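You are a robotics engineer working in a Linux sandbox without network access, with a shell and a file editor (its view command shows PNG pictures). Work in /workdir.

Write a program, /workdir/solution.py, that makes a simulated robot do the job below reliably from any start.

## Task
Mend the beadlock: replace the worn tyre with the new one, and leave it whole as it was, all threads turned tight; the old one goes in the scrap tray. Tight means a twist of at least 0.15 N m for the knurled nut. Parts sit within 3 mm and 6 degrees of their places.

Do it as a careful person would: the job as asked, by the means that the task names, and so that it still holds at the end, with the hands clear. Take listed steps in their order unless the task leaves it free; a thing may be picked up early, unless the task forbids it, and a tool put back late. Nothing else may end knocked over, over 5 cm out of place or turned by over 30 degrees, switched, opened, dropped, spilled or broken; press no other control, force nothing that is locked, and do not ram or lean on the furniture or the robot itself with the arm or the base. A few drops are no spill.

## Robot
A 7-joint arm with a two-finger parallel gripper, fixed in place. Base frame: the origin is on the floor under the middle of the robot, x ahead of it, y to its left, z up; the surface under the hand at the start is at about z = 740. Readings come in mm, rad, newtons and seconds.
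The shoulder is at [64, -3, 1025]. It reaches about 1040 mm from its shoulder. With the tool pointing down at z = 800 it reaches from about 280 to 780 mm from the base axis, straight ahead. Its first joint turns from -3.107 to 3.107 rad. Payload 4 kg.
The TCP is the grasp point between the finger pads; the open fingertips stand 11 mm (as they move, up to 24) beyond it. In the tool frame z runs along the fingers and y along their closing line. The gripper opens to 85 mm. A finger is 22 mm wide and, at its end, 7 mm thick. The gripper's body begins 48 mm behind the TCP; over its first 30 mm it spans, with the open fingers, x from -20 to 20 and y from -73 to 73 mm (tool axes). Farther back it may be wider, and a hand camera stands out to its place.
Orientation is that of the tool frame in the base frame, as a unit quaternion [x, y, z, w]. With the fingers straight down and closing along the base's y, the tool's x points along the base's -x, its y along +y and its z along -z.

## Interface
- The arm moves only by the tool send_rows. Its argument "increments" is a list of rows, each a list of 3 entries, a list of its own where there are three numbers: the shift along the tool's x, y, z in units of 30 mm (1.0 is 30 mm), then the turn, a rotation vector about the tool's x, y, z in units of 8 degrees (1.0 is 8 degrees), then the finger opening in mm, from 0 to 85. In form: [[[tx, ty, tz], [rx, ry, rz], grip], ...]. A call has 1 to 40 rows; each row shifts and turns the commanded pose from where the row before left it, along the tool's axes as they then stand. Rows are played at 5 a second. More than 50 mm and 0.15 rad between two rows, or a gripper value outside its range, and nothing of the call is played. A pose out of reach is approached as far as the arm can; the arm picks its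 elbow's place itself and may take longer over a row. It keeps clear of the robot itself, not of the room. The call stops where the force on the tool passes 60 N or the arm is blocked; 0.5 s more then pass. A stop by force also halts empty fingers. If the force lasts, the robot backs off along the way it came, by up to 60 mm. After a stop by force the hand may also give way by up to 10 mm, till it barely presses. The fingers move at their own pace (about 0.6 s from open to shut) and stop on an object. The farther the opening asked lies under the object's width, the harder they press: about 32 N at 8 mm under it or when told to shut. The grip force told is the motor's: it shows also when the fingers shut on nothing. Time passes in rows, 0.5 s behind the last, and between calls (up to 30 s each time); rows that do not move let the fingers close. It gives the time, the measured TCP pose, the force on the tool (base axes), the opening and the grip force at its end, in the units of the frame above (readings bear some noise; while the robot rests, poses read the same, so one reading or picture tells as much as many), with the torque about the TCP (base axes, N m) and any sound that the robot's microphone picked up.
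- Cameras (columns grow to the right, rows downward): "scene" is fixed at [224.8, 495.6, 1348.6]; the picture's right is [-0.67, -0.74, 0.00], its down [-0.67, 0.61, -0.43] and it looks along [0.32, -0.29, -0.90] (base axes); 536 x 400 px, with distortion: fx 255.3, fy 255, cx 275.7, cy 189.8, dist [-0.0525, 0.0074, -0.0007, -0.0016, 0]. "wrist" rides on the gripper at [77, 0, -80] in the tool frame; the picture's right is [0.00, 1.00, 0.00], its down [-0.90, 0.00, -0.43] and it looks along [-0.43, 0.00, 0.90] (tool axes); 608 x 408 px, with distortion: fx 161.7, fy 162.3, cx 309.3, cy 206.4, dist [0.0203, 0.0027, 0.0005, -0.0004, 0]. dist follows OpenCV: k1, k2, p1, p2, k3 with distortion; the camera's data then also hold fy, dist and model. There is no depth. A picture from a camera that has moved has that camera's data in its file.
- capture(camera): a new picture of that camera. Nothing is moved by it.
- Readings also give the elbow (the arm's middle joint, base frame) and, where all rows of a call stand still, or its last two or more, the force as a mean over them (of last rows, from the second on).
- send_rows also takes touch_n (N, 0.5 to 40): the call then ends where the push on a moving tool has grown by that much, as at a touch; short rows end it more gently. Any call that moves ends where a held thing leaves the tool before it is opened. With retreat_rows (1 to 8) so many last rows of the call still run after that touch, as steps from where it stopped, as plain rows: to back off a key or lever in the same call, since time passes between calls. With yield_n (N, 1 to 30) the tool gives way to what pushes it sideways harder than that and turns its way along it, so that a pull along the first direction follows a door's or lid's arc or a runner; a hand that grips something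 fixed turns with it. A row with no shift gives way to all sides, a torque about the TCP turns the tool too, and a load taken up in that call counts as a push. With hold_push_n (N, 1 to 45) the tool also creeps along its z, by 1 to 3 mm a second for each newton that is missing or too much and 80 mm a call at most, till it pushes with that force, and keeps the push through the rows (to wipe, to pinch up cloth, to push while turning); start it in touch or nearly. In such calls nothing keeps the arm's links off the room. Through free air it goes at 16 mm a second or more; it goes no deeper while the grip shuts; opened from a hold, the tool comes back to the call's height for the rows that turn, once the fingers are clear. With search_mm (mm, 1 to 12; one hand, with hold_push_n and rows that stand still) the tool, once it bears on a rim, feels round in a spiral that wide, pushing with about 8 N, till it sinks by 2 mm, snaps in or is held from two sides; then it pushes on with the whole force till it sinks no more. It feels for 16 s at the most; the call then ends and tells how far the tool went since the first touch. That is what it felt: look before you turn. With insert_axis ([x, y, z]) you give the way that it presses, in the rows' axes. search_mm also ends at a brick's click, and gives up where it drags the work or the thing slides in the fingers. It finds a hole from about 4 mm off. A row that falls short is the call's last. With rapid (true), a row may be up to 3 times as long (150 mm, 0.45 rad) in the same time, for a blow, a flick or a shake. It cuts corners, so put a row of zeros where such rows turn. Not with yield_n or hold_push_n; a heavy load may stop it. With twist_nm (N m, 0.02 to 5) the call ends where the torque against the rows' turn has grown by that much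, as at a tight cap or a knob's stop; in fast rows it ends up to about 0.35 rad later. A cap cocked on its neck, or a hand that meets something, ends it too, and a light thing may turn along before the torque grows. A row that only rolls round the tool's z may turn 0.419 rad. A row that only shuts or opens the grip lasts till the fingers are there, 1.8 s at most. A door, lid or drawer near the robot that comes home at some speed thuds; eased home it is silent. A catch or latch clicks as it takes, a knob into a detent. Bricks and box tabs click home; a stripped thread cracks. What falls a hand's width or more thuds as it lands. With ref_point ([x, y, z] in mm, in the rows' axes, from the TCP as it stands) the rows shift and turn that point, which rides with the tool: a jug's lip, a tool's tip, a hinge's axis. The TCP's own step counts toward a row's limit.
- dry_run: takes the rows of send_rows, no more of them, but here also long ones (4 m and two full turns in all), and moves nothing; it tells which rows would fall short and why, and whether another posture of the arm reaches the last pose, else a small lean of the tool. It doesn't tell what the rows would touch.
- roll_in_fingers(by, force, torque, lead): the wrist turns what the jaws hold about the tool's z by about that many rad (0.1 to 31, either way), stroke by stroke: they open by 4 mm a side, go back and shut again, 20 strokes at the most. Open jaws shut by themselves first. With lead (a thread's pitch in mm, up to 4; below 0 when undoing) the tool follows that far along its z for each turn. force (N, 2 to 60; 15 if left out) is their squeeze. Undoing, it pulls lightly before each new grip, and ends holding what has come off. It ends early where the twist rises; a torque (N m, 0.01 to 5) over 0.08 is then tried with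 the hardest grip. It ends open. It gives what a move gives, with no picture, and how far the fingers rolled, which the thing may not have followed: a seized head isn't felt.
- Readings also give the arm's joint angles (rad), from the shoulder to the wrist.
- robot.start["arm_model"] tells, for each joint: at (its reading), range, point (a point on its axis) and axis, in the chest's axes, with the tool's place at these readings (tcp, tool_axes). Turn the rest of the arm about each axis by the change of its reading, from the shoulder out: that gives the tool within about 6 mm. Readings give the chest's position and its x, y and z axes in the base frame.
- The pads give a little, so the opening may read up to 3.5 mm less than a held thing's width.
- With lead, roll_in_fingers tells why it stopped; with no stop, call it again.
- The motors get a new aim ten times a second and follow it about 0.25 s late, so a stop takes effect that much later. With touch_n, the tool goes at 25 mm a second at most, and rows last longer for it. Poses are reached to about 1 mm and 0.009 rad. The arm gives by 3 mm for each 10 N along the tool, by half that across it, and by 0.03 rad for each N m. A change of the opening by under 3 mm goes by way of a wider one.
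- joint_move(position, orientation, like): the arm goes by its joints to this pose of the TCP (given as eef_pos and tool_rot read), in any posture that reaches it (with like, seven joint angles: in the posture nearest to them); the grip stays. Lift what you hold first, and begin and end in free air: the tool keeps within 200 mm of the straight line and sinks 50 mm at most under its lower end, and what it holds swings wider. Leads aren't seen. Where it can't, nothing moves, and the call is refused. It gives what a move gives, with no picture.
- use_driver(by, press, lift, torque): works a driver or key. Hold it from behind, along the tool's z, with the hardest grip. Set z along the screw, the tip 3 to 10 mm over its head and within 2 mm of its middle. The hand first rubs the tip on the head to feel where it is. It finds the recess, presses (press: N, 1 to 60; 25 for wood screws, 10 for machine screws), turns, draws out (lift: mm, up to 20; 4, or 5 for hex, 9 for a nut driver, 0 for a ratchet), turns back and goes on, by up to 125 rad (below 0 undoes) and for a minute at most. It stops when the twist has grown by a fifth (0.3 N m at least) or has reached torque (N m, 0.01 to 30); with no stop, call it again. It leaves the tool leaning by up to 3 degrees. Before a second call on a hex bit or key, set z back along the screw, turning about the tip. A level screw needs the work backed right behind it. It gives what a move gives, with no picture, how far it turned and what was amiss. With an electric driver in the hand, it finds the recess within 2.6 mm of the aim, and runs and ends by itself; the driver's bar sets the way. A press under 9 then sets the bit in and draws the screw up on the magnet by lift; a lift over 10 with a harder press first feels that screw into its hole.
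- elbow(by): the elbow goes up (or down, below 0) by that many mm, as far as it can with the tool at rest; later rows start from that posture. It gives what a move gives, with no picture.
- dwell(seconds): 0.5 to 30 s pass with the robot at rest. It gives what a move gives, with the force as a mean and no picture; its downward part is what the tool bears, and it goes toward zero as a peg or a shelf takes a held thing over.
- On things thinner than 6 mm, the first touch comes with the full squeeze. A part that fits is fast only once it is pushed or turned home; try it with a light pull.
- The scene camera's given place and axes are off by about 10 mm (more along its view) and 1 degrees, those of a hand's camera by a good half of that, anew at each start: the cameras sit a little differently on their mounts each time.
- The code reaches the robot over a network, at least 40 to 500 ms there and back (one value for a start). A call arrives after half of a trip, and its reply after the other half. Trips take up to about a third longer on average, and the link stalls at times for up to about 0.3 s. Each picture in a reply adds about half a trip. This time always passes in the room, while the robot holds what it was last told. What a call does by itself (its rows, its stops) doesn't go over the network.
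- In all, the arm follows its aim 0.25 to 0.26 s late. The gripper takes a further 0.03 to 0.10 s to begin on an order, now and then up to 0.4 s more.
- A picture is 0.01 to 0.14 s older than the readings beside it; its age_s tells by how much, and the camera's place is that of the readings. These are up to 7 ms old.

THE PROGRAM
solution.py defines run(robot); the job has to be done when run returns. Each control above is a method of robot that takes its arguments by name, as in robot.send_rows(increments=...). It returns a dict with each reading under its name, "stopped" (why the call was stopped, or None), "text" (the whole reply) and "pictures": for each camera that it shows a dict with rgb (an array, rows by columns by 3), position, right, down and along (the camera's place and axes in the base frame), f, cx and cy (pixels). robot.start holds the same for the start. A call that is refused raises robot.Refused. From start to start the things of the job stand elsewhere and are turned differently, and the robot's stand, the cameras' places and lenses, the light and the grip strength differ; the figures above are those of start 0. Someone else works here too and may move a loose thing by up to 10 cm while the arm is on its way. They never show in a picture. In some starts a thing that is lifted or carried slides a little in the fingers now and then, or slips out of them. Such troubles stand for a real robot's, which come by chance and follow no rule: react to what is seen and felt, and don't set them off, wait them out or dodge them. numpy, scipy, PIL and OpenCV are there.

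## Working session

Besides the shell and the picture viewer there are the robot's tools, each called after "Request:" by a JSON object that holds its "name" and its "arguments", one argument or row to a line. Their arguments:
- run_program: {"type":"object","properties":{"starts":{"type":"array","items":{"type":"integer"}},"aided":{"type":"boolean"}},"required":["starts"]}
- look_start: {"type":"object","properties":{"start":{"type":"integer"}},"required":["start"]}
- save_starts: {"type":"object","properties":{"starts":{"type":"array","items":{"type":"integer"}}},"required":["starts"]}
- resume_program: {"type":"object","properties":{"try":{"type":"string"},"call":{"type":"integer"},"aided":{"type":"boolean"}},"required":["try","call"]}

Start 0 reads:
t: 0.0
eef_pos: [311.0, 292.2, 1119.4]
tool_rot: [0.001, 1.0, 0.0, 0.0]
wrist_force: [-0.6, -0.6, 0.4]
torque: [0.0, -0.02, -0.02]
grip_width: 85.4
grasp_force: 0.0
joint angles: [0.866, 0.169, 0.009, 1.435, -0.002, 1.538, 2.285]
elbow: [108.6, 52.7, 1436.4]
chest position: [-0.1, 0.0, 1024.8]
chest axes: [[1.0, -0.0004, 0.0], [0.0004, 1.0, 0.0], [0.0, 0.0, 1.0]]
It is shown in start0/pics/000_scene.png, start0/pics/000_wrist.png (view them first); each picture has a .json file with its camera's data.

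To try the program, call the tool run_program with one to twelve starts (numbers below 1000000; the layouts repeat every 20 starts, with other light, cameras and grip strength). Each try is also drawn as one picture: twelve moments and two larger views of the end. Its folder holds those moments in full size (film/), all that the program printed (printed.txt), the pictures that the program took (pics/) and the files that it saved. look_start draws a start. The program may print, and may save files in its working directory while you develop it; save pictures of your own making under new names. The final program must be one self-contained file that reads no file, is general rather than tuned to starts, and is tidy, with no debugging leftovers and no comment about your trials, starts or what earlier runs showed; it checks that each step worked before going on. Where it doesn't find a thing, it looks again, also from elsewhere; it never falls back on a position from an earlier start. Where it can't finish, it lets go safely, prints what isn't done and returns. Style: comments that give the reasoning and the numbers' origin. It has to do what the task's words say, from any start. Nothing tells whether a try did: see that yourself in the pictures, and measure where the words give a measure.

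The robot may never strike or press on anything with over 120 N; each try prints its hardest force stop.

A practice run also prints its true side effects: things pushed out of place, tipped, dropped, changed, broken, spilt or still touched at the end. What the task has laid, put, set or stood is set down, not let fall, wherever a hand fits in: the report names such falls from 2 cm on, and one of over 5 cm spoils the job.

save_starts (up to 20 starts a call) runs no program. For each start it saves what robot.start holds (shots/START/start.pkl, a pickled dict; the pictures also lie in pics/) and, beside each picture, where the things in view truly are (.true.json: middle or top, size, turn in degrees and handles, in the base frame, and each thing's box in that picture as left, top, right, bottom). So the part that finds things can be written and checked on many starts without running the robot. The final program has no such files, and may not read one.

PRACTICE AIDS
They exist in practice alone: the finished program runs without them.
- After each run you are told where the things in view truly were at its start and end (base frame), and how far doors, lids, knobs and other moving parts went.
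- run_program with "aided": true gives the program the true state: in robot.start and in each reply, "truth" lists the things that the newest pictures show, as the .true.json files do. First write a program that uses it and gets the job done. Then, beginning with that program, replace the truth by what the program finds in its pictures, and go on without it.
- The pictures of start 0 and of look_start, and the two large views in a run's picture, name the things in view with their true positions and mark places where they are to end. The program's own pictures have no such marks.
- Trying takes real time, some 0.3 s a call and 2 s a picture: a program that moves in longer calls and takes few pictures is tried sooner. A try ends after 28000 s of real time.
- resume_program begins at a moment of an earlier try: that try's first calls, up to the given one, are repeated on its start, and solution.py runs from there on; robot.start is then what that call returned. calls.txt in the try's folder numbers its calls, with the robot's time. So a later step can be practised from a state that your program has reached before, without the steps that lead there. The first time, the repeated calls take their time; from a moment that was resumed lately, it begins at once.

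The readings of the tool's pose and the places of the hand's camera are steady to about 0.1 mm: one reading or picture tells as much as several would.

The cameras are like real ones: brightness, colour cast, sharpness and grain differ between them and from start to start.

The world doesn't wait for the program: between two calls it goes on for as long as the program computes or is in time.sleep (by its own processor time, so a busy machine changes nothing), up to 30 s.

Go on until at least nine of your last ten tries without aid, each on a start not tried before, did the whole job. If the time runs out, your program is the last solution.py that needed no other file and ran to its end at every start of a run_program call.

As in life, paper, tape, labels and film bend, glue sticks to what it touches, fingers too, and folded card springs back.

```bash
cd /workdir; ls -laR . | head -50; cat start0/pics/*.json; nproc; free -g
```

```text
.:
total 16
drwxr-xr-x  4 agent agent 4096 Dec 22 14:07 .
drwxr-xr-x 22 root  root  4096 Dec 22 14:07 ..
drwxr-xr-x  2 agent agent 4096 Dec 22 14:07 pics
drwxr-xr-x  3 agent agent 4096 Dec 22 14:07 start0

./pics:
total 8
drwxr-xr-x 2 agent agent 4096 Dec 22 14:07 .
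drwxr-xr-x 4 agent agent 4096 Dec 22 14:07 ..

./start0:
total 12
drwxr-xr-x 3 agent agent 4096 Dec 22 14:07 .
drwxr-xr-x 4 agent agent 4096 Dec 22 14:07 ..
drwxr-xr-x 2 agent agent 4096 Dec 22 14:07 pics

./start0/pics:
total 648
drwxr-xr-x 2 agent agent   4096 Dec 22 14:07 .
drwxr-xr-x 3 agent agent   4096 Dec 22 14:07 ..
-rw-r--r-- 1 agent agent    276 Jan  1  1970 000_scene.json
-rw-r--r-- 1 agent agent 313146 Jan  1  1970 000_scene.png
-rw-r--r-- 1 agent agent    270 Jan  1  1970 000_wrist.json
-rw-r--r-- 1 agent agent 329580 Jan  1  1970 000_wrist.png
{"position": [224.8, 495.6, 1348.6], "right": [-0.673, -0.7396, 0.0], "down": [-0.6683, 0.6082, -0.4283], "along": [0.3168, -0.2883, -0.9036], "f": 255.3, "cx": 275.7, "cy": 189.8, "fy": 255.0, "dist": [-0.0525, 0.0074, -0.0007, -0.0016, 0], "model": "radial", "age_s": 0.044}{"position": [233.2, 294.7, 1200.0], "right": [-0.0001, 1.0, 0.0002], "down": [0.9021, 0.0001, 0.4315], "along": [0.4315, 0.0002, -0.9021], "f": 161.7, "cx": 309.3, "cy": 206.4, "fy": 162.3, "dist": [0.0203, 0.0027, 0.0005, -0.0004, 0], "model": "radial", "age_s": 0.03}2
               total        used        free      shared  buff/cache   available
Mem:               3           0           3           0           0           3
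Swap:              0           0           0
```

View /workdir/start0/pics/000_scene.png

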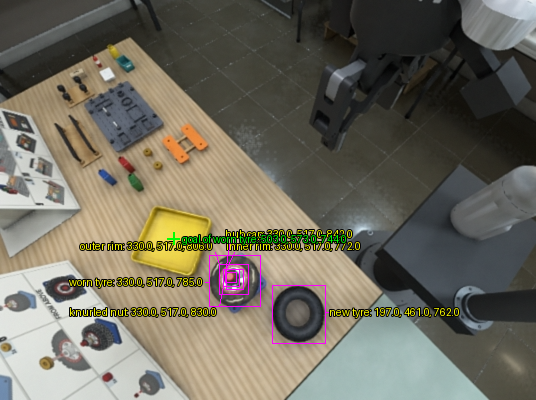

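View /workdir/start0/pics/000_wrist.png

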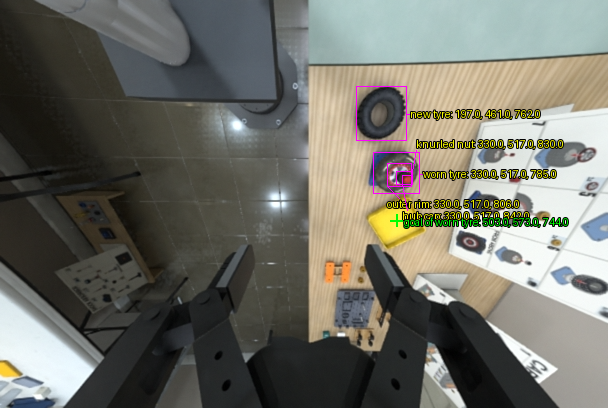

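Request:
{"name": "save_starts", "arguments": {
  "starts": [0,1,2,3,4,5,6,7,8,9,10,11,12,13,14,15,16,17,18,19]
}}

```text
shots/0: start.pkl, pics/000_scene.true.json, pics/000_wrist.true.json
shots/1: start.pkl, pics/000_scene.true.json, pics/000_wrist.true.json
shots/2: start.pkl, pics/000_scene.true.json, pics/000_wrist.true.json
shots/3: start.pkl, pics/000_scene.true.json, pics/000_wrist.true.json
shots/4: start.pkl, pics/000_scene.true.json, pics/000_wrist.true.json
shots/5: start.pkl, pics/000_scene.true.json, pics/000_wrist.true.json
shots/6: start.pkl, pics/000_scene.true.json, pics/000_wrist.true.json
shots/7: start.pkl, pics/000_scene.true.json, pics/000_wrist.true.json
shots/8: start.pkl, pics/000_scene.true.json, pics/000_wrist.true.json
shots/9: start.pkl, pics/000_scene.true.json, pics/000_wrist.true.json
shots/10: start.pkl, pics/000_scene.true.json, pics/000_wrist.true.json
shots/11: start.pkl, pics/000_scene.true.json, pics/000_wrist.true.json
shots/12: start.pkl, pics/000_scene.true.json, pics/000_wrist.true.json
shots/13: start.pkl, pics/000_scene.true.json, pics/000_wrist.true.json
shots/14: start.pkl, pics/000_scene.true.json, pics/000_wrist.true.json
shots/15: start.pkl, pics/000_scene.true.json, pics/000_wrist.true.json
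shots/16: start.pkl, pics/000_scene.true.json, pics/000_wrist.true.json
shots/17: start.pkl, pics/000_scene.true.json, pics/000_wrist.true.json
shots/18: start.pkl, pics/000_scene.true.json, pics/000_wrist.true.json
shots/19: start.pkl, pics/000_scene.true.json, pics/000_wrist.true.json
```

Request:
{"name": "look_start", "arguments": {
  "start": 1
}}

```text
t: 0.0
eef_pos: [-9.5, -376.2, 1132.5]
tool_rot: [0.0, 1.0, -0.001, 0.0]
wrist_force: [0.6, -0.6, -0.4]
torque: [-0.01, 0.02, -0.04]
grip_width: 85.2
grasp_force: 0.1
joint angles: [-1.751, 0.162, 0.009, 1.403, -0.002, 1.576, -1.382]
elbow: [42.3, -67.9, 1439.7]
chest position: [0.1, 0.0, 1024.8]
chest axes: [[1.0, 0.0004, 0.0], [-0.0004, 1.0, 0.0], [0.0, 0.0, 1.0]]
pictures: runs/002_start1/pics/000_scene.png, runs/002_start1/pics/000_wrist.png
```

```bash
cd /workdir; cat shots/0/pics/000_scene.true.json; echo; cat shots/0/pics/000_wrist.true.json; echo; python3 -c "
import pickle
d=pickle.load(open('shots/0/start.pkl','rb'))
for k,v in d.items():
    if k!='pictures': print(k,v)
for k,v in d['pictures'].items():
    print(k,{a:(b if a!='rgb' else b.shape) for a,b in v.items()})
"; python3 -c "import cv2,scipy,numpy,sys;print(cv2.__version__,scipy.__version__,numpy.__version__,sys.version)"; pip list 2>/dev/null
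```

```text
{"time_s": 0.0, "things": [{"name": "inner rim", "centre": [330.0, 517.0, 772.0], "size": [58.0, 56.0, 17.0], "yaw": 0.0, "tilt": 0, "foot_top_z": [764.0, 781.0], "box": [226, 269, 243, 289]}, {"name": "new tyre", "centre": [197.0, 461.0, 762.0], "size": [105.0, 103.0, 44.0], "yaw": 83.0, "tilt": 0, "foot_top_z": [740.0, 784.0], "box": [272, 285, 325, 343]}, {"name": "outer rim", "centre": [330.0, 517.0, 806.0], "size": [58.0, 56.0, 22.0], "yaw": 0.0, "tilt": 0, "foot_top_z": [795.0, 817.0], "box": [219, 264, 248, 294]}, {"name": "knurled nut", "centre": [330.0, 517.0, 830.0], "size": [30.0, 30.0, 11.0], "yaw": 0.0, "tilt": 0, "foot_top_z": [824.0, 835.0], "box": [223, 269, 239, 286]}, {"name": "hub cap", "centre": [330.0, 517.0, 842.0], "size": [17.0, 17.0, 13.0], "yaw": 0.0, "tilt": 0, "foot_top_z": [836.0, 849.0], "box": [225, 272, 236, 282]}, {"name": "worn tyre", "centre": [330.0, 517.0, 785.0], "size": [105.0, 103.0, 44.0], "yaw": 0.0, "tilt": 0, "foot_top_z": [763.0, 807.0], "box": [209, 255, 260, 306]}, {"name": "scrap tray", "top": [503.0, 573.0, 744.0], "size": [142.0, 128.0], "yaw": 35.0}]}
{"time_s": 0.0, "things": [{"name": "inner rim", "centre": [330.0, 517.0, 772.0], "size": [58.0, 56.0, 17.0], "yaw": 0.0, "tilt": 0, "foot_top_z": [764.0, 781.0]}, {"name": "new tyre", "centre": [197.0, 461.0, 762.0], "size": [105.0, 103.0, 44.0], "yaw": 83.0, "tilt": 0, "foot_top_z": [740.0, 784.0], "box": [356, 86, 406, 140]}, {"name": "outer rim", "centre": [330.0, 517.0, 806.0], "size": [58.0, 56.0, 22.0], "yaw": 0.0, "tilt": 0, "foot_top_z": [795.0, 817.0], "box": [387, 163, 411, 186]}, {"name": "knurled nut", "centre": [330.0, 517.0, 830.0], "size": [30.0, 30.0, 11.0], "yaw": 0.0, "tilt": 0, "foot_top_z": [824.0, 835.0], "box": [396, 171, 412, 184]}, {"name":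 "hub cap", "centre": [330.0, 517.0, 842.0], "size": [17.0, 17.0, 13.0], "yaw": 0.0, "tilt": 0, "foot_top_z": [836.0, 849.0], "box": [402, 175, 412, 184]}, {"name": "worn tyre", "centre": [330.0, 517.0, 785.0], "size": [105.0, 103.0, 44.0], "yaw": 0.0, "tilt": 0, "foot_top_z": [763.0, 807.0], "box": [373, 152, 419, 193]}, {"name": "scrap tray", "top": [503.0, 573.0, 744.0], "size": [142.0, 128.0], "yaw": 35.0}]}
stopped None
text t: 0.0
eef_pos: [311.0, 292.2, 1119.4]
tool_rot: [0.001, 1.0, 0.0, 0.0]
wrist_force: [-0.6, -0.6, 0.4]
torque: [0.0, -0.02, -0.02]
grip_width: 85.4
grasp_force: 0.0
joint angles: [0.866, 0.169, 0.009, 1.435, -0.002, 1.538, 2.285]
elbow: [108.6, 52.7, 1436.4]
chest position: [-0.1, 0.0, 1024.8]
chest axes: [[1.0, -0.0004, 0.0], [0.0004, 1.0, 0.0], [0.0, 0.0, 1.0]]
t 0.0
eef_pos [311.0, 292.2, 1119.4]
tool_rot [0.001, 1.0, 0.0, 0.0]
wrist_force [-0.6, -0.6, 0.4]
torque [0.0, -0.02, -0.02]
grip_width 85.4
grasp_force 0.0
joint angles [0.866, 0.169, 0.009, 1.435, -0.002, 1.538, 2.285]
elbow [108.6, 52.7, 1436.4]
chest position [-0.1, 0.0, 1024.8]
chest axes [[1.0, -0.0004, 0.0], [0.0004, 1.0, 0.0], [0.0, 0.0, 1.0]]
arm_model {'at': [0.86533, 0.16965, 0.00908, 1.43484, -0.00157, 1.53694, 2.28464], 'range': [[-3.05433, 3.05433], [-2.19911, 2.19911], [-3.05433, 3.05433], [0.03491, 2.53073], [-3.05433, 3.05433], [-2.04204, 2.04204], [-3.05433, 3.05433]], 'point': [[60.0, 0.0, -128.4], [64.1, -3.5, 0.0], [92.0, 19.4, 207.4], [110.2, 50.7, 414.7], [241.9, 212.2, 407.7], [311.1, 292.3, 404.1], [311.0, 292.5, 236.7]], 'axis': [[0.0, 0.0, 1.0], [-0.7613, 0.6484, 0.0], [-0.1095, -0.1286, -0.9856], [-0.7555, 0.6551, -0.0015], [-0.6548, -0.7551, 0.0337], [-0.7555, 0.6551, 0.0001], [0.0, -0.0001, 1.0]], 'slides': [False, False, False, False, False, False, False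], 'tcp': [311.0, 292.5, 94.6], 'tool_axes': [[-1.0, 0.0005, 0.0], [0.0005, 1.0, 0.0001], [0.0, 0.0001, -1.0]]}
scene {'position': array([ 224.8,  495.6, 1348.6]), 'right': array([-0.673 , -0.7396,  0.    ]), 'down': array([-0.6683,  0.6082, -0.4283]), 'along': array([ 0.3168, -0.2883, -0.9036]), 'f': 255.3, 'cx': 275.7, 'cy': 189.8, 'fy': 255.0, 'dist': array([-0.0525,  0.0074, -0.0007, -0.0016,  0.    ]), 'model': 'radial', 'age_s': 0.044, 'rgb': (400, 536, 3)}
wrist {'position': array([ 233.2,  294.7, 1200. ]), 'right': array([-1.e-04,  1.e+00,  2.e-04]), 'down': array([9.021e-01, 1.000e-04, 4.315e-01]), 'along': array([ 4.315e-01,  2.000e-04, -9.021e-01]), 'f': 161.7, 'cx': 309.3, 'cy': 206.4, 'fy': 162.3, 'dist': array([ 0.0203,  0.0027,  0.0005, -0.0004,  0.    ]), 'model': 'radial', 'age_s': 0.03, 'rgb': (408, 608, 3)}
4.12.0 1.16.1 2.3.5 3.13.15 (main, Aug  5 2026, 12:25:43) [GCC 15.3.0]
```

View /workdir/runs/002_start1/pics/000_scene.png

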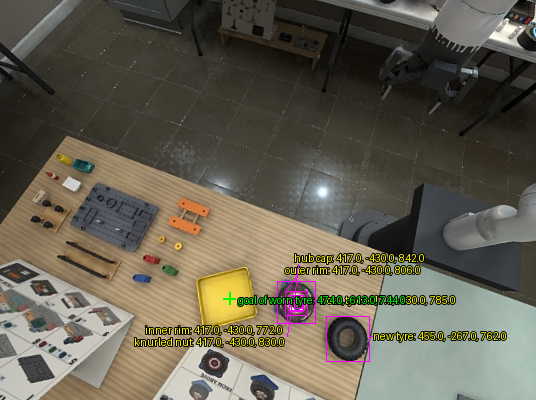

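View /workdir/runs/002_start1/pics/000_wrist.png

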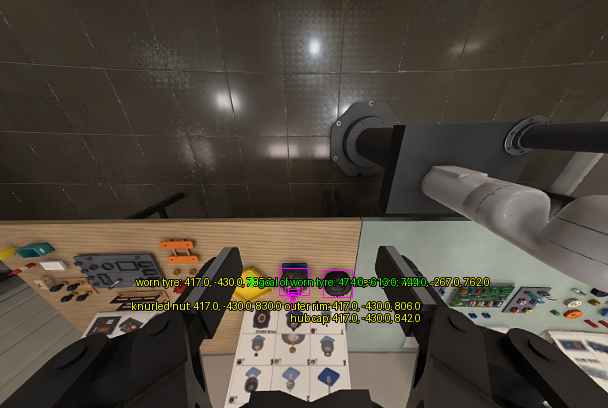

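```bash
cd /workdir; mkdir -p v; cat > ov.py <<'E'
import pickle,json,numpy as np,cv2
ims=[];iw=[]
for s in range(20):
    d=pickle.load(open(f'shots/{s}/start.pkl','rb'))
    t=json.load(open(f'shots/{s}/pics/000_scene.true.json'))['things']
    print(s,d['eef_pos'],np.round(d['joint angles'],2),d['pictures']['scene']['position'],d['pictures']['scene']['f'],d['pictures']['wrist']['f'])
    for x in t: print('    ',x['name'],x.get('centre',x.get('top')),x['size'],x['yaw'],x.get('foot_top_z'))
    ims.append(d['pictures']['scene']['rgb']);iw.append(d['pictures']['wrist']['rgb'])
for n,L in (('s',ims),('w',iw)):
  for h in range(2):
    LL=L[h*10:h*10+10]+[np.zeros_like(L[0])]*2
    M=np.vstack([np.hstack(LL[i*3:i*3+3]) for i in range(4)])
    cv2.imwrite(f'v/ov_{n}{h}.png',M[...,::-1])
E
python3 ov.py | grep -v -e "inner rim" | head -150
```

```text
0 [311.0, 292.2, 1119.4] [ 0.87  0.17  0.01  1.44 -0.    1.54  2.28] [ 224.8  495.6 1348.6] 255.3 161.7
     new tyre [197.0, 461.0, 762.0] [105.0, 103.0, 44.0] 83.0 [740.0, 784.0]
     outer rim [330.0, 517.0, 806.0] [58.0, 56.0, 22.0] 0.0 [795.0, 817.0]
     knurled nut [330.0, 517.0, 830.0] [30.0, 30.0, 11.0] 0.0 [824.0, 835.0]
     hub cap [330.0, 517.0, 842.0] [17.0, 17.0, 13.0] 0.0 [836.0, 849.0]
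     worn tyre [330.0, 517.0, 785.0] [105.0, 103.0, 44.0] 0.0 [763.0, 807.0]
     scrap tray [503.0, 573.0, 744.0] [142.0, 128.0] 35.0 None
1 [-9.5, -376.2, 1132.5] [-1.75  0.16  0.01  1.4  -0.    1.58 -1.38] [ 394.9 -501.9 1508.2] 246.6 161.7
     new tyre [455.0, -267.0, 762.0] [105.0, 103.0, 44.0] 5.0 [740.0, 784.0]
     outer rim [417.0, -430.0, 806.0] [58.0, 56.0, 22.0] -90.0 [795.0, 817.0]
     knurled nut [417.0, -430.0, 830.0] [30.0, 30.0, 11.0] -90.0 [824.0, 835.0]
     hub cap [417.0, -430.0, 842.0] [17.0, 17.0, 13.0] -90.0 [836.0, 849.0]
     worn tyre [417.0, -430.0, 785.0] [105.0, 103.0, 44.0] -90.0 [763.0, 807.0]
     scrap tray [474.0, -613.0, 744.0] [142.0, 128.0] -55.0 None
2 [256.6, 274.9, 1130.0] [ 0.94  0.06 -0.    1.53  0.    1.55  2.19] [ 395.1  497.4 1508.3] 256.8 161.7
     new tyre [136.0, 694.0, 762.0] [105.0, 103.0, 44.0] -175.0 [740.0, 784.0]
     outer rim [230.0, 567.0, 806.0] [58.0, 56.0, 22.0] 0.0 [795.0, 817.0]
     knurled nut [230.0, 567.0, 830.0] [30.0, 30.0, 11.0] 0.0 [824.0, 835.0]
     hub cap [230.0, 567.0, 842.0] [17.0, 17.0, 13.0] 0.0 [836.0, 849.0]
     worn tyre [230.0, 567.0, 785.0] [105.0, 103.0, 44.0] 0.0 [763.0, 807.0]
     scrap tray [398.0, 659.0, 744.0] [142.0, 128.0] 34.0 None
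3 [456.4, -57.0, 1038.6] [ 2.08 -0.8   1.41  1.64  0.79  1.64  2.47] [ 403.9 -493.3 1349.4] 214.5 161.7
     new tyre [472.0, -186.0, 762.0] [105.0, 103.0, 44.0] -95.0 [740.0, 784.0]
     outer rim [417.0, -330.0, 806.0] [58.0, 56.0, 22.0] -90.0 [795.0, 817.0]
     brass hub weight [417.0, -330.0, 820.0] [26.0, 25.0, 7.0] -90.0 [817.0, 824.0]
     knurled nut [417.0, -330.0, 830.0] [30.0, 30.0, 11.0] -90.0 [824.0, 835.0]
     hub cap [417.0, -330.0, 842.0] [17.0, 17.0, 13.0] -90.0 [836.0, 849.0]
     worn tyre [417.0, -330.0, 785.0] [105.0, 103.0, 44.0] -90.0 [763.0, 807.0]
     scrap tray [359.0, -487.0, 744.0] [142.0, 128.0] -96.0 None
     red fuse [509.0, 179.0, 756.0] [5.0, 19.0, 19.0] -90.0 [746.0, 765.0]
     narrow terminal plug [565.0, 183.0, 758.0] [15.0, 13.0, 23.0] -90.0 [746.0, 769.0]
     relay [619.0, 187.0, 761.0] [16.0, 20.0, 29.0] -90.0 [746.0, 775.0]
     fuse holder [567.0, 217.0, 747.0] [112.0, 156.0, 14.0] -90.0 [740.0, 754.0]
     blue fuse [509.0, 255.0, 756.0] [5.0, 19.0, 19.0] -90.0 [746.0, 765.0]
     wide terminal plug [565.0, 243.0, 758.0] [30.0, 13.0, 23.0] -90.0 [746.0, 769.0]
     radio module [619.0, 245.0, 754.0] [26.0, 16.0, 15.0] -90.0 [746.0, 761.0]
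4 [12.5, 376.1, 1060.0] [ 1.68  0.17 -0.01  1.62  0.    1.35  1.44] [ 397.1  647.  1507.8] 234.9 161.7
     new tyre [180.0, 515.0, 762.0] [105.0, 103.0, 44.0] 168.0 [740.0, 784.0]
     outer rim [330.0, 467.0, 806.0] [58.0, 56.0, 22.0] 0.0 [795.0, 817.0]
     knurled nut [330.0, 467.0, 830.0] [30.0, 30.0, 11.0] 0.0 [824.0, 835.0]
     hub cap [330.0, 467.0, 842.0] [17.0, 17.0, 13.0] 0.0 [836.0, 849.0]
     worn tyre [330.0, 467.0, 785.0] [105.0, 103.0, 44.0] 0.0 [763.0, 807.0]
     scrap tray [486.0, 518.0, 744.0] [142.0, 128.0] 9.0 None
     red fuse [-179.0, 559.0, 756.0] [5.0, 19.0, 19.0] 0.0 [746.0, 765.0]
     narrow terminal plug [-183.0, 615.0, 758.0] [15.0, 13.0, 23.0] 0.0 [746.0, 769.0]
5 [418.6, 121.0, 1099.5] [-0.44  0.29 -1.03  1.49  0.25  1.5   2.56] [  61.   501.7 1512.2] 236.2 161.7
     new tyre [278.0, 477.0, 762.0] [105.0, 103.0, 44.0] 26.0 [740.0, 784.0]
     outer rim [430.0, 517.0, 806.0] [58.0, 56.0, 22.0] 0.0 [795.0, 817.0]
     brass hub weight [430.0, 517.0, 820.0] [26.0, 25.0, 7.0] 0.0 [817.0, 824.0]
     knurled nut [430.0, 517.0, 830.0] [30.0, 30.0, 11.0] 0.0 [824.0, 835.0]
     hub cap [430.0, 517.0, 842.0] [17.0, 17.0, 13.0] 0.0 [836.0, 849.0]
     worn tyre [430.0, 517.0, 785.0] [105.0, 103.0, 44.0] 0.0 [763.0, 807.0]
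     scrap tray [594.0, 423.0, 744.0] [142.0, 128.0] 5.0 None
6 [125.5, 442.5, 1052.3] [ 1.39  0.34 -0.04  1.43  0.01  1.38  1.71] [ 394.   646.1 1349.1] 224.5 161.7
     new tyre [201.0, 462.0, 762.0] [105.0, 103.0, 44.0] 179.0 [740.0, 784.0]
     outer rim [330.0, 467.0, 806.0] [58.0, 56.0, 22.0] 0.0 [795.0, 817.0]
     knurled nut [330.0, 467.0, 830.0] [30.0, 30.0, 11.0] 0.0 [824.0, 835.0]
     hub cap [330.0, 467.0, 842.0] [17.0, 17.0, 13.0] 0.0 [836.0, 849.0]
     worn tyre [330.0, 467.0, 785.0] [105.0, 103.0, 44.0] 0.0 [763.0, 807.0]
     scrap tray [526.0, 480.0, 744.0] [142.0, 128.0] 14.0 None
     leaflet [391.0, 701.0, 873.0] [420.0, 193.0, 265.0] -6.0 [740.0, 1005.0]
7 [219.6, 404.0, 1026.8] [ 1.15  0.32 -0.06  1.53  0.02  1.29  1.93] [ 222.8  645.8 1348. ] 301.9 161.7
     new tyre [119.0, 613.0, 762.0] [105.0, 103.0, 44.0] 69.0 [740.0, 784.0]
     outer rim [330.0, 567.0, 806.0] [58.0, 56.0, 22.0] 0.0 [795.0, 817.0]
     knurled nut [330.0, 567.0, 830.0] [30.0, 30.0, 11.0] 0.0 [824.0, 835.0]
     hub cap [330.0, 567.0, 842.0] [17.0, 17.0, 13.0] 0.0 [836.0, 849.0]
     worn tyre [330.0, 567.0, 785.0] [105.0, 103.0, 44.0] 0.0 [763.0, 807.0]
     scrap tray [527.0, 577.0, 744.0] [142.0, 128.0] 13.0 None
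8 [111.6, -359.3, 1094.9] [-1.43  0.12  0.    1.57  0.    1.45 -1.71] [ 394.7 -495.  1349.1] 213.1 161.7
     new tyre [516.0, -255.0, 762.0] [105.0, 103.0, 44.0] 3.0 [740.0, 784.0]
     outer rim [417.0, -380.0, 806.0] [58.0, 56.0, 22.0] -90.0 [795.0, 817.0]
     knurled nut [417.0, -380.0, 830.0] [30.0, 30.0, 11.0] -90.0 [824.0, 835.0]
     hub cap [417.0, -380.0, 842.0] [17.0, 17.0, 13.0] -90.0 [836.0, 849.0]
     worn tyre [417.0, -380.0, 785.0] [105.0, 103.0, 44.0] -90.0 [763.0, 807.0]
     scrap tray [366.0, -559.0, 744.0] [142.0, 128.0] -113.0 None
9 [297.1, 358.7, 1088.5] [ 1.    0.28  0.03  1.39 -0.01  1.47  2.17] [  54.6  649.7 1508. ] 283.7 161.7
     new tyre [80.0, 573.0, 762.0] [105.0, 103.0, 44.0] 134.0 [740.0, 784.0]
     outer rim [230.0, 517.0, 806.0] [58.0, 56.0, 22.0] 0.0 [795.0, 817.0]
     knurled nut [230.0, 517.0, 830.0] [30.0, 30.0, 11.0] 0.0 [824.0, 835.0]
     hub cap [230.0, 517.0, 842.0] [17.0, 17.0, 13.0] 0.0 [836.0, 849.0]
     worn tyre [230.0, 517.0, 785.0] [105.0, 103.0, 44.0] 0.0 [763.0, 807.0]
     scrap tray [392.0, 576.0, 744.0] [142.0, 128.0] 15.0 None
     scrap tray [392.0, 576.0, 753.0] [150.0, 136.0, 26.0] 15.0 [740.0, 766.0]
10 [472.0, 269.2, 1050.2] [ 0.4   0.47 -0.3   1.26  0.13  1.44  2.46] [ 228.1  501.5 1509.6] 219.4 161.7
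     new tyre [180.0, 583.0, 762.0] [105.0, 103.0, 44.0] 13.0 [740.0, 784.0]
     outer rim [330.0, 517.0, 806.0] [58.0, 56.0, 22.0] 0.0 [795.0, 817.0]
     brass hub weight [330.0, 517.0, 820.0] [26.0, 25.0, 7.0] 0.0 [817.0, 824.0]
     knurled nut [330.0, 517.0, 830.0] [30.0, 30.0, 11.0] 0.0 [824.0, 835.0]
     hub cap [330.0, 517.0, 842.0] [17.0, 17.0, 13.0] 0.0 [836.0, 849.0]
     worn tyre [330.0, 517.0, 785.0] [105.0, 103.0, 44.0] 0.0 [763.0, 807.0]
     scrap tray [480.0, 500.0, 744.0] [142.0, 128.0] -6.0 None
     scrap tray [480.0, 500.0, 753.0] [150.0, 136.0, 26.0] -6.0 [740.0, 766.0]
     sand ladder [720.0, 371.0, 752.0] [104.0, 30.0, 5.0] 0.0 [750.0, 755.0]
     ladder rest [720.0, 402.0, 745.0] [52.0, 96.0, 10.0] 0.0 [740.0, 750.0]
     sand ladder [720.0, 433.0, 752.0] [104.0, 30.0, 5.0] 0.0 [750.0, 755.0]
11 [283.0, 337.0, 1066.4] [ 0.95  0.23 -0.04  1.53  0.01  1.38  2.15] [  57.4  498.3 1349.2] 284.2 161.7
     new tyre [178.0, 573.0, 762.0] [105.0, 103.0, 44.0] -173.0 [740.0, 784.0]
     outer rim [330.0, 517.0, 806.0] [58.0, 56.0, 22.0] 0.0 [795.0, 817.0]
     knurled nut [330.0, 517.0, 830.0] [30.0, 30.0, 11.0] 0.0 [824.0, 835.0]
     hub cap [330.0, 517.0, 842.0] [17.0, 17.0, 13.0] 0.0 [836.0, 849.0]
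     worn tyre [330.0, 517.0, 785.0] [105.0, 103.0, 44.0] 0.0 [763.0, 807.0]
     scrap tray [517.0, 454.0, 744.0] [142.0, 128.0] 13.0 None
     scrap tray [517.0, 454.0, 753.0] [150.0, 136.0, 26.0] 13.0 [740.0, 766.0]
12 [416.4, 116.3, 1041.7] [-0.44  0.31 -0.99  1.66  0.26  1.32  2.55] [  58.6  498.8 1510. ] 259.5 161.7
     new tyre [179.0, 470.0, 762.0] [105.0, 103.0, 44.0] 147.0 [740.0, 784.0]
     outer rim [330.0, 467.0, 806.0] [58.0, 56.0, 22.0] 0.0 [795.0, 817.0]
     brass hub weight [330.0, 467.0, 820.0] [26.0, 25.0, 7.0] 0.0 [817.0, 824.0]
     knurled nut [330.0, 467.0, 830.0] [30.0, 30.0, 11.0] 0.0 [824.0, 835.0]
     hub cap [330.0, 467.0, 842.0] [17.0, 17.0, 13.0] 0.0 [836.0, 849.0]
     worn tyre [330.0, 467.0, 785.0] [105.0, 103.0, 44.0] 0.0 [763.0, 807.0]
     scrap tray [529.0, 434.0, 744.0] [142.0, 128.0] 23.0 None
     scrap tray [529.0, 434.0, 753.0] [150.0, 136.0, 26.0] 23.0 [740.0, 766.0]
13 [417.8, 228.6, 1122.9] [ 0.33  0.29 -0.33  1.29  0.09  1.58  2.49] [  59.9  498.2 1351. ] 258.2 161.7
     new tyre [179.0, 423.0, 762.0] [105.0, 103.0, 44.0] -78.0 [740.0, 784.0]
     outer rim [330.0, 467.0, 806.0] [58.0, 56.0, 22.0] 0.0 [795.0, 817.0]
     knurled nut [330.0, 467.0, 830.0] [30.0, 30.0, 11.0] 0.0 [824.0, 835.0]
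     hub cap [330.0, 467.0, 842.0] [17.0, 17.0, 13.0] 0.0 [836.0, 849.0]
     worn tyre [330.0, 467.0, 785.0] [105.0, 103.0, 44.0] 0.0 [763.0, 807.0]
     scrap tray [518.0, 454.0, 744.0] [142.0, 128.0] -39.0 None
14 [240.8, -391.8, 1052.5] [-1.14  0.3   0.01  1.48 -0.    1.36 -2.  ] [ 400.  -496.7 1347.6] 271.8 161.7
     new tyre [385.0, -233.0, 762.0] [105.0, 103.0, 44.0] -115.0 [740.0, 784.0]
     outer rim [417.0, -380.0, 806.0] [58.0, 56.0, 22.0] -90.0 [795.0, 817.0]
     knurled nut [417.0, -380.0, 830.0] [30.0, 30.0, 11.0] -90.0 [824.0, 835.0]
     hub cap [417.0, -380.0, 842.0] [17.0, 17.0, 13.0] -90.0 [836.0, 849.0]
     worn tyre [417.0, -380.0, 785.0] [105.0, 103.0, 44.0] -90.0 [763.0, 807.0]
     scrap tray [457.0, -574.0, 744.0] [142.0, 128.0] -73.0 None
     scrap tray [457.0, -574.0, 753.0] [150.0, 136.0, 26.0] -73.0 [740.0, 766.0]
15 [246.8, 284.0, 1117.2] [0.98 0.06 0.   1.57 0.   1.52 2.15] [  55.3  500.5 1508.1] 244.9 161.7
     new tyre [159.0, 645.0, 762.0] [105.0, 103.0, 44.0] -12.0 [740.0, 784.0]
     outer rim [230.0, 517.0, 806.0] [58.0, 56.0, 22.0] 0.0 [795.0, 817.0]
     knurled nut [230.0, 517.0, 830.0] [30.0, 30.0, 11.0] 0.0 [824.0, 835.0]
     hub cap [230.0, 517.0, 842.0] [17.0, 17.0, 13.0] 0.0 [836.0, 849.0]
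     worn tyre [230.0, 517.0, 785.0] [105.0, 103.0, 44.0] 0.0 [763.0, 807.0]
     scrap tray [379.0, 512.0, 744.0] [142.0, 128.0] -3.0 None
16 [492.4, 89.7, 1036.3] [-0.47  0.56 -1.13  1.46  0.51  1.44  2.48] [ 225.3  498.6 1508.2] 245.1 161.7
     new tyre [152.0, 549.0, 762.0] [105.0, 103.0, 44.0] 180.0 [740.0, 784.0]
     outer rim [280.0, 517.0, 806.0] [58.0, 56.0, 22.0] 0.0 [795.0, 817.0]
     knurled nut [280.0, 517.0, 830.0] [30.0, 30.0, 11.0] 0.0 [824.0, 835.0]
     hub cap [280.0, 517.0, 842.0] [17.0, 17.0, 13.0] 0.0 [836.0, 849.0]
     worn tyre [280.0, 517.0, 785.0] [105.0, 103.0, 44.0] 0.0 [763.0, 807.0]
     scrap tray [458.0, 467.0, 744.0] [142.0, 128.0] 7.0 None
     sand ladder [670.0, 371.0, 752.0] [104.0, 30.0, 5.0] 0.0 [750.0, 755.0]
17 [409.3, 90.0, 1117.7] [-0.74  0.42 -1.47  1.48  0.42  1.61  2.43] [  58.   497.6 1349.7] 213.1 161.7
     new tyre [141.0, 608.0, 762.0] [105.0, 103.0, 44.0] -176.0 [740.0, 784.0]
     outer rim [280.0, 517.0, 806.0] [58.0, 56.0, 22.0] 0.0 [795.0, 817.0]
     brass hub weight [280.0, 517.0, 820.0] [26.0, 25.0, 7.0] 0.0 [817.0, 824.0]
     knurled nut [280.0, 517.0, 830.0] [30.0, 30.0, 11.0] 0.0 [824.0, 835.0]
     hub cap [280.0, 517.0, 842.0] [17.0, 17.0, 13.0] 0.0 [836.0, 849.0]
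     worn tyre [280.0, 517.0, 785.0] [105.0, 103.0, 44.0] 0.0 [763.0, 807.0]
     scrap tray [483.0, 498.0, 744.0] [142.0, 128.0] -15.0 None
```

View /workdir/v/ov_s0.png

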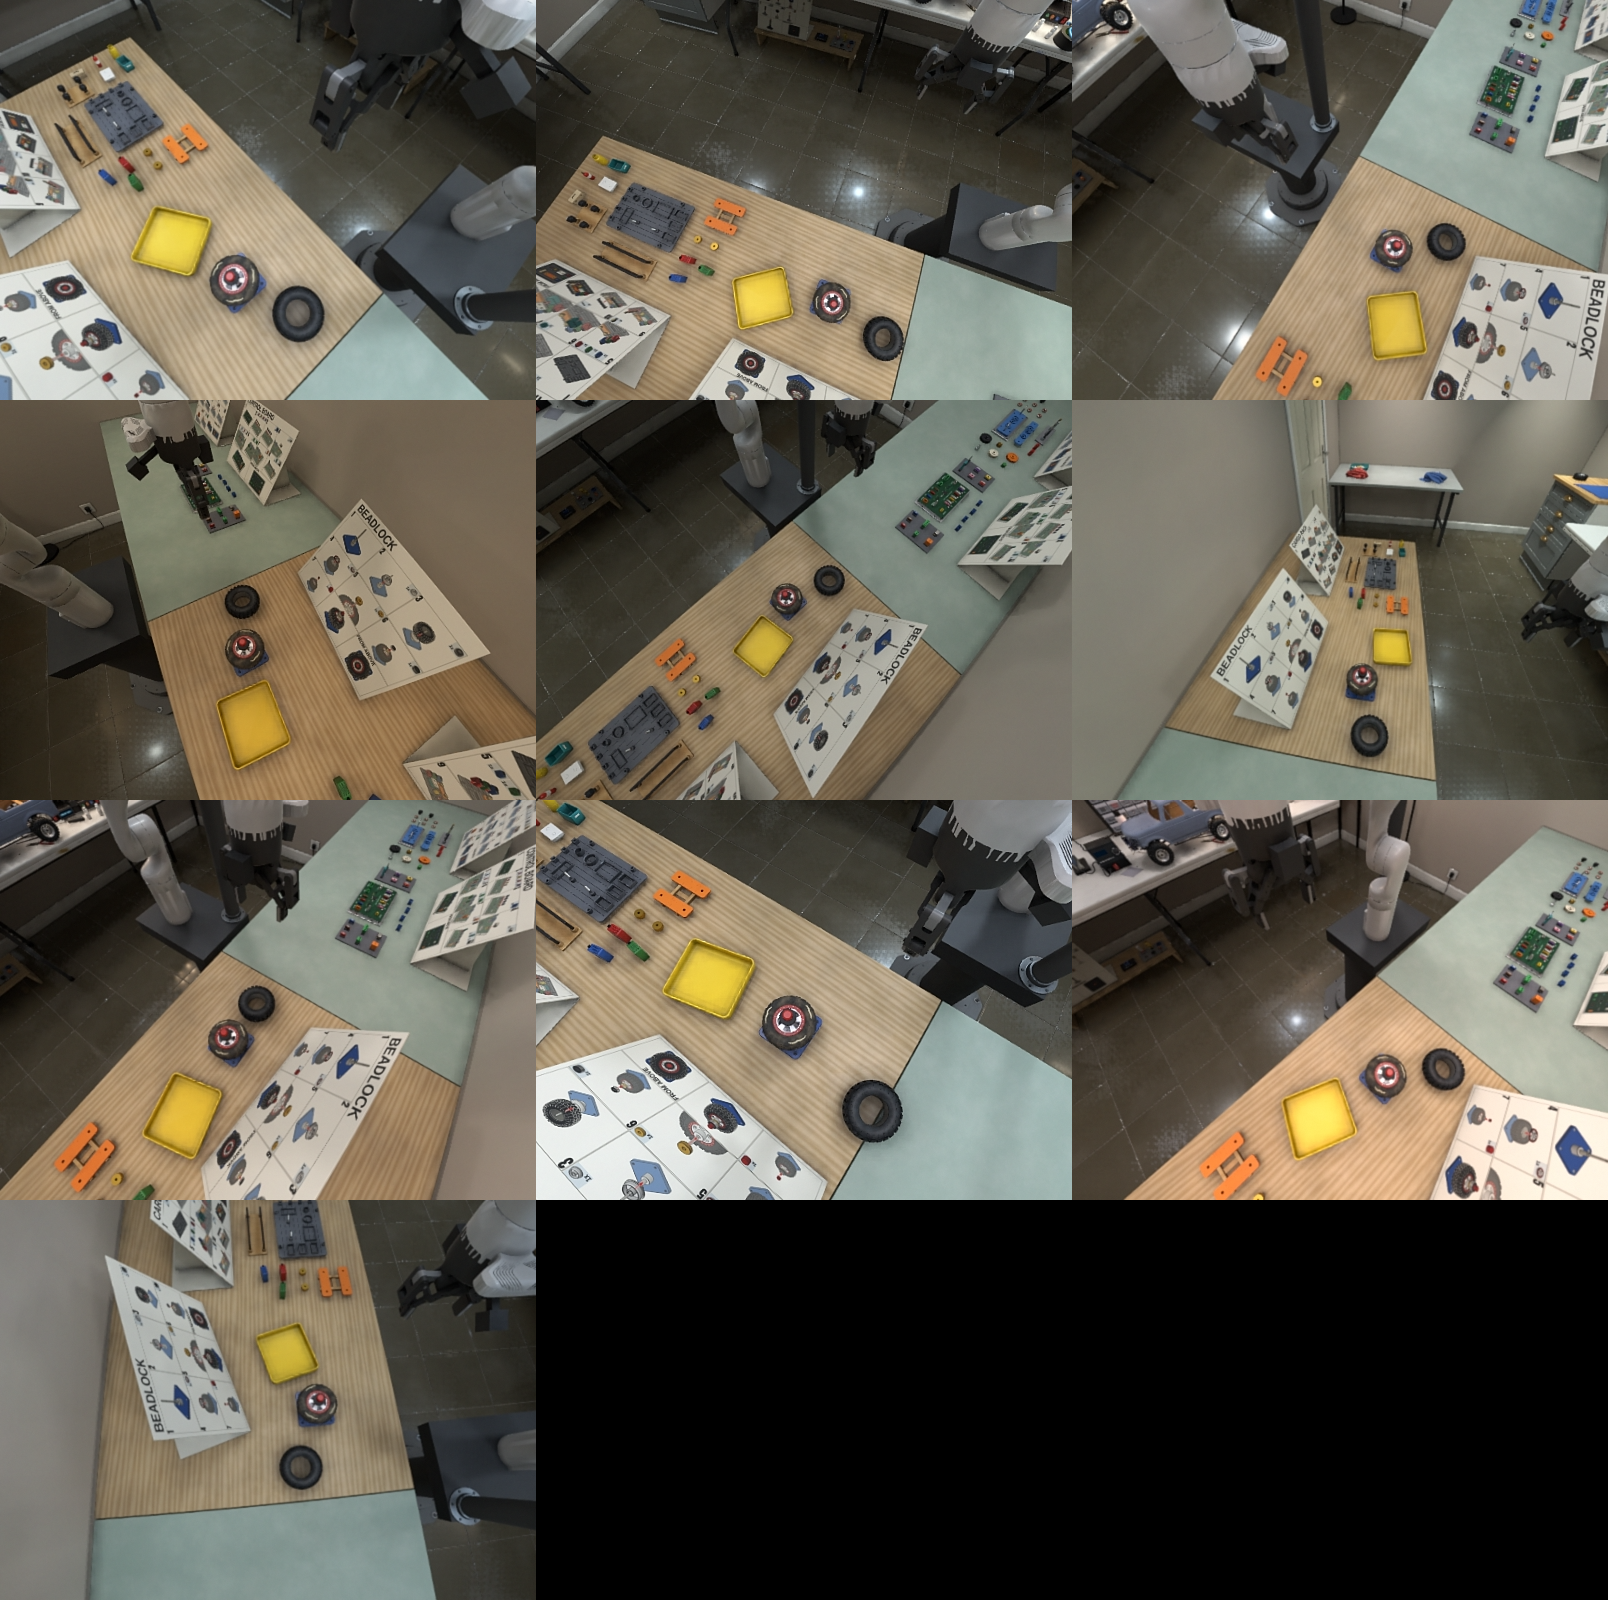

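View /workdir/v/ov_s1.png

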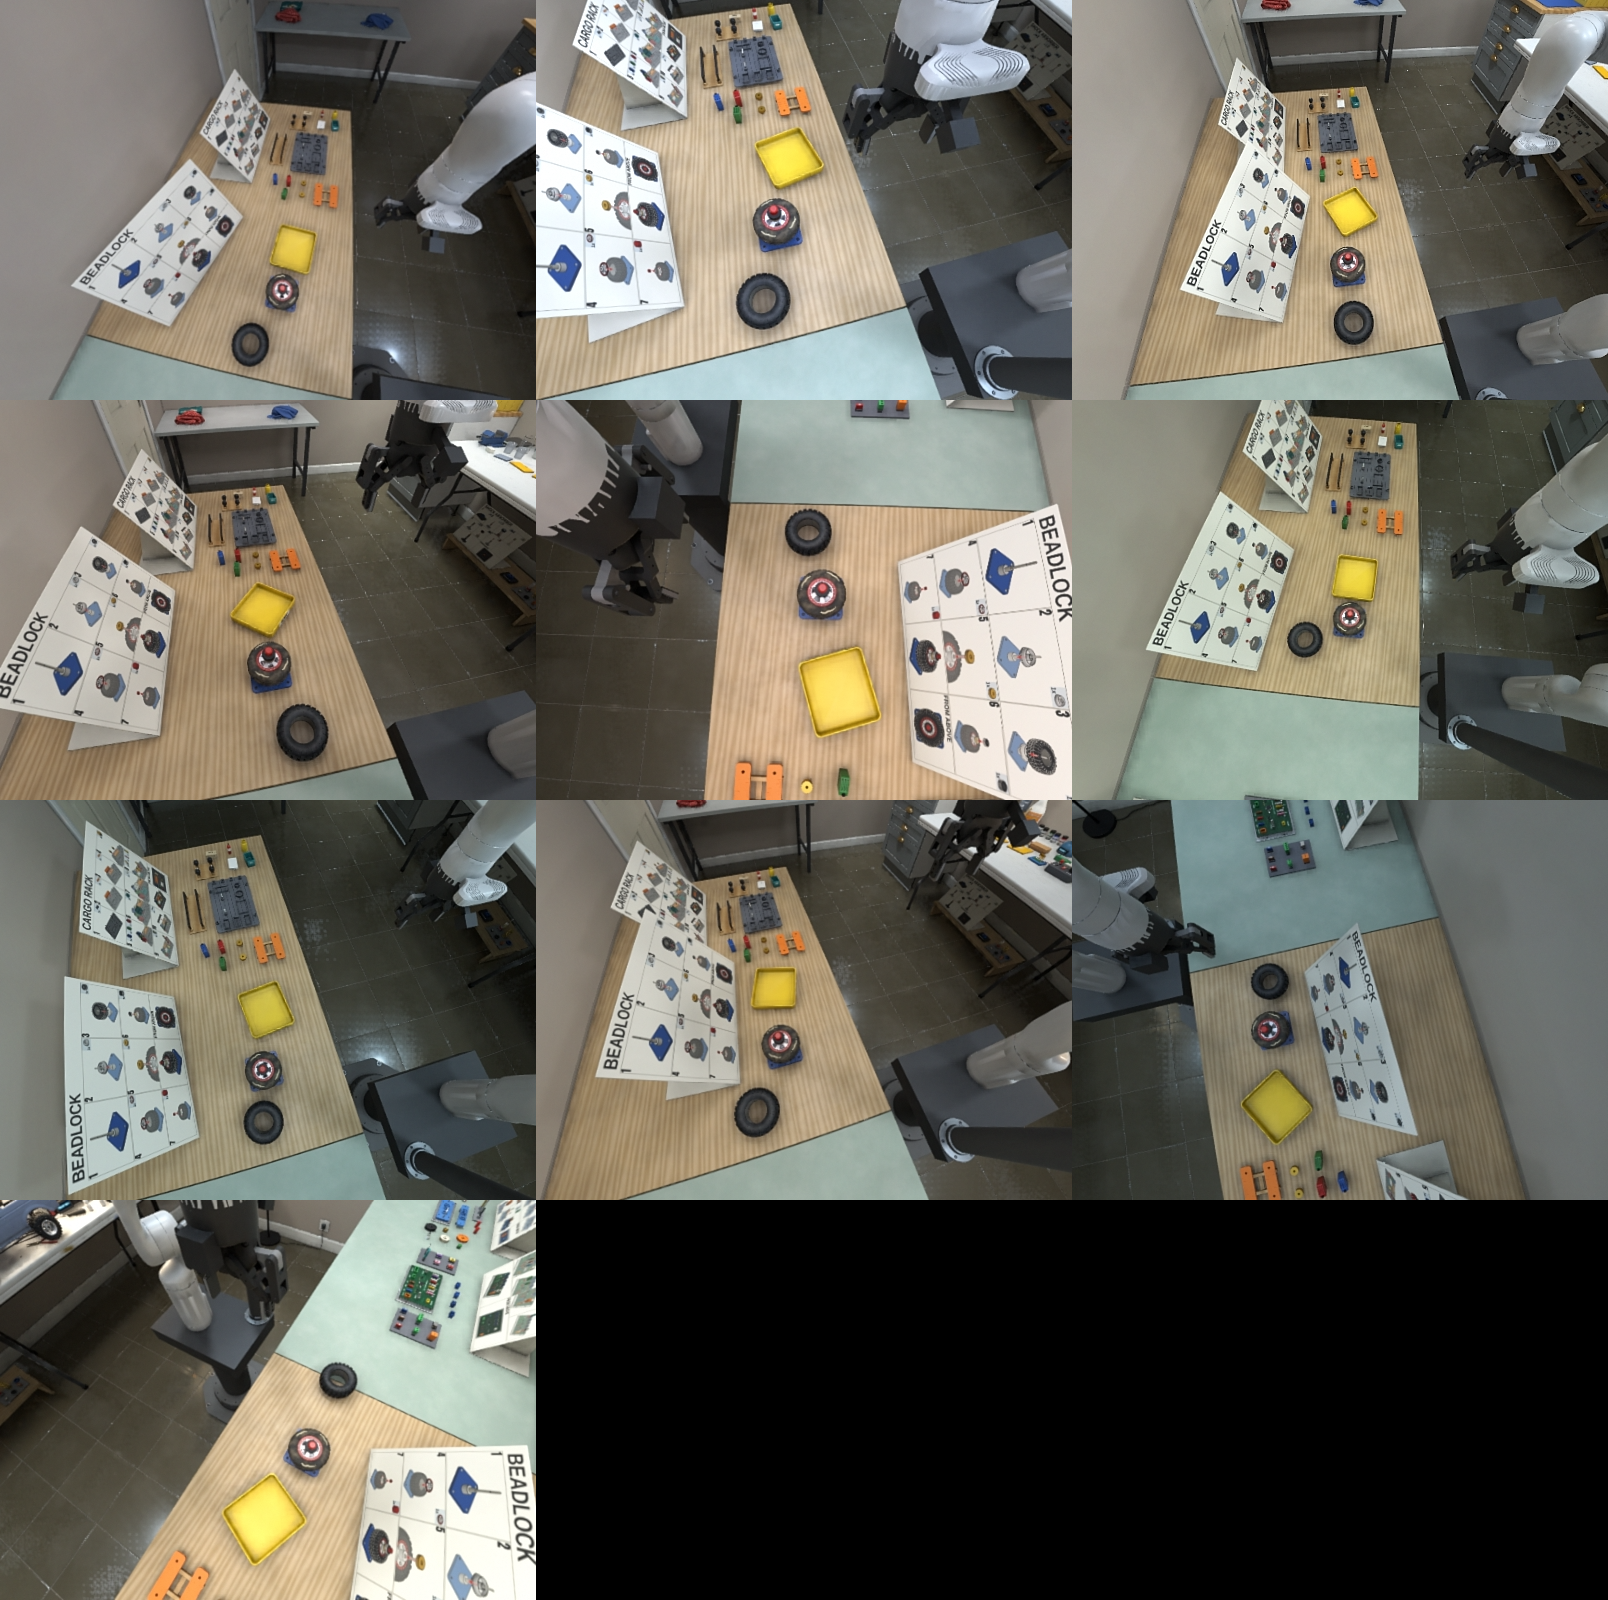

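```bash
cd /workdir; python3 ov.py | tail -22; python3 - <<'E'
import json
for s in range(20):
    n=set()
    for c in('scene','wrist'):
        for x in json.load(open(f'shots/{s}/pics/000_{c}.true.json'))['things']:
            if 'hub' in x['name'] or 'spac' in x['name'] or 'wash' in x['name']: n.add((x['name'],tuple(x['foot_top_z'])))
    print(s,n)
E
```

```text
     brass hub weight [280.0, 517.0, 820.0] [26.0, 25.0, 7.0] 0.0 [817.0, 824.0]
     knurled nut [280.0, 517.0, 830.0] [30.0, 30.0, 11.0] 0.0 [824.0, 835.0]
     hub cap [280.0, 517.0, 842.0] [17.0, 17.0, 13.0] 0.0 [836.0, 849.0]
     worn tyre [280.0, 517.0, 785.0] [105.0, 103.0, 44.0] 0.0 [763.0, 807.0]
     scrap tray [483.0, 498.0, 744.0] [142.0, 128.0] -15.0 None
18 [181.8, 400.9, 1032.6] [ 1.27  0.28 -0.    1.57  0.    1.29  1.87] [ 397.3  650.7 1507.5] 257.4 161.7
     inner rim [330.0, 467.0, 772.0] [58.0, 56.0, 17.0] 0.0 [764.0, 781.0]
     new tyre [189.0, 484.0, 762.0] [105.0, 103.0, 44.0] 116.0 [740.0, 784.0]
     outer rim [330.0, 467.0, 806.0] [58.0, 56.0, 22.0] 0.0 [795.0, 817.0]
     knurled nut [330.0, 467.0, 830.0] [30.0, 30.0, 11.0] 0.0 [824.0, 835.0]
     hub cap [330.0, 467.0, 842.0] [17.0, 17.0, 13.0] 0.0 [836.0, 849.0]
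     worn tyre [330.0, 467.0, 785.0] [105.0, 103.0, 44.0] 0.0 [763.0, 807.0]
     scrap tray [533.0, 436.0, 744.0] [142.0, 128.0] 31.0 None
     leaflet [389.0, 686.0, 873.0] [420.0, 193.0, 265.0] 1.0 [740.0, 1005.0]
19 [196.1, 321.1, 1096.4] [ 1.17  0.09 -0.    1.6   0.    1.45  1.97] [ 394.6  497.1 1348.5] 225.3 161.7
     inner rim [280.0, 517.0, 772.0] [58.0, 56.0, 17.0] 0.0 [764.0, 781.0]
     new tyre [58.0, 508.0, 762.0] [105.0, 103.0, 44.0] 53.0 [740.0, 784.0]
     outer rim [280.0, 517.0, 806.0] [58.0, 56.0, 22.0] 0.0 [795.0, 817.0]
     knurled nut [280.0, 517.0, 830.0] [30.0, 30.0, 11.0] 0.0 [824.0, 835.0]
     hub cap [280.0, 517.0, 842.0] [17.0, 17.0, 13.0] 0.0 [836.0, 849.0]
     worn tyre [280.0, 517.0, 785.0] [105.0, 103.0, 44.0] 0.0 [763.0, 807.0]
     scrap tray [462.0, 493.0, 744.0] [142.0, 128.0] -25.0 None
0 {('hub cap', (836.0, 849.0))}
1 {('hub cap', (836.0, 849.0))}
2 {('hub cap', (836.0, 849.0))}
3 {('hub cap', (836.0, 849.0)), ('brass hub weight', (817.0, 824.0))}
4 {('hub cap', (836.0, 849.0))}
5 {('hub cap', (836.0, 849.0)), ('brass hub weight', (817.0, 824.0))}
6 {('hub cap', (836.0, 849.0))}
7 {('hub cap', (836.0, 849.0))}
8 {('hub cap', (836.0, 849.0))}
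9 {('hub cap', (836.0, 849.0))}
10 {('hub cap', (836.0, 849.0)), ('brass hub weight', (817.0, 824.0))}
11 {('hub cap', (836.0, 849.0))}
12 {('hub cap', (836.0, 849.0)), ('brass hub weight', (817.0, 824.0))}
13 {('hub cap', (836.0, 849.0))}
14 {('hub cap', (836.0, 849.0))}
15 {('hub cap', (836.0, 849.0))}
16 {('hub cap', (836.0, 849.0))}
17 {('hub cap', (836.0, 849.0)), ('brass hub weight', (817.0, 824.0))}
18 {('hub cap', (836.0, 849.0))}
19 {('hub cap', (836.0, 849.0))}
```

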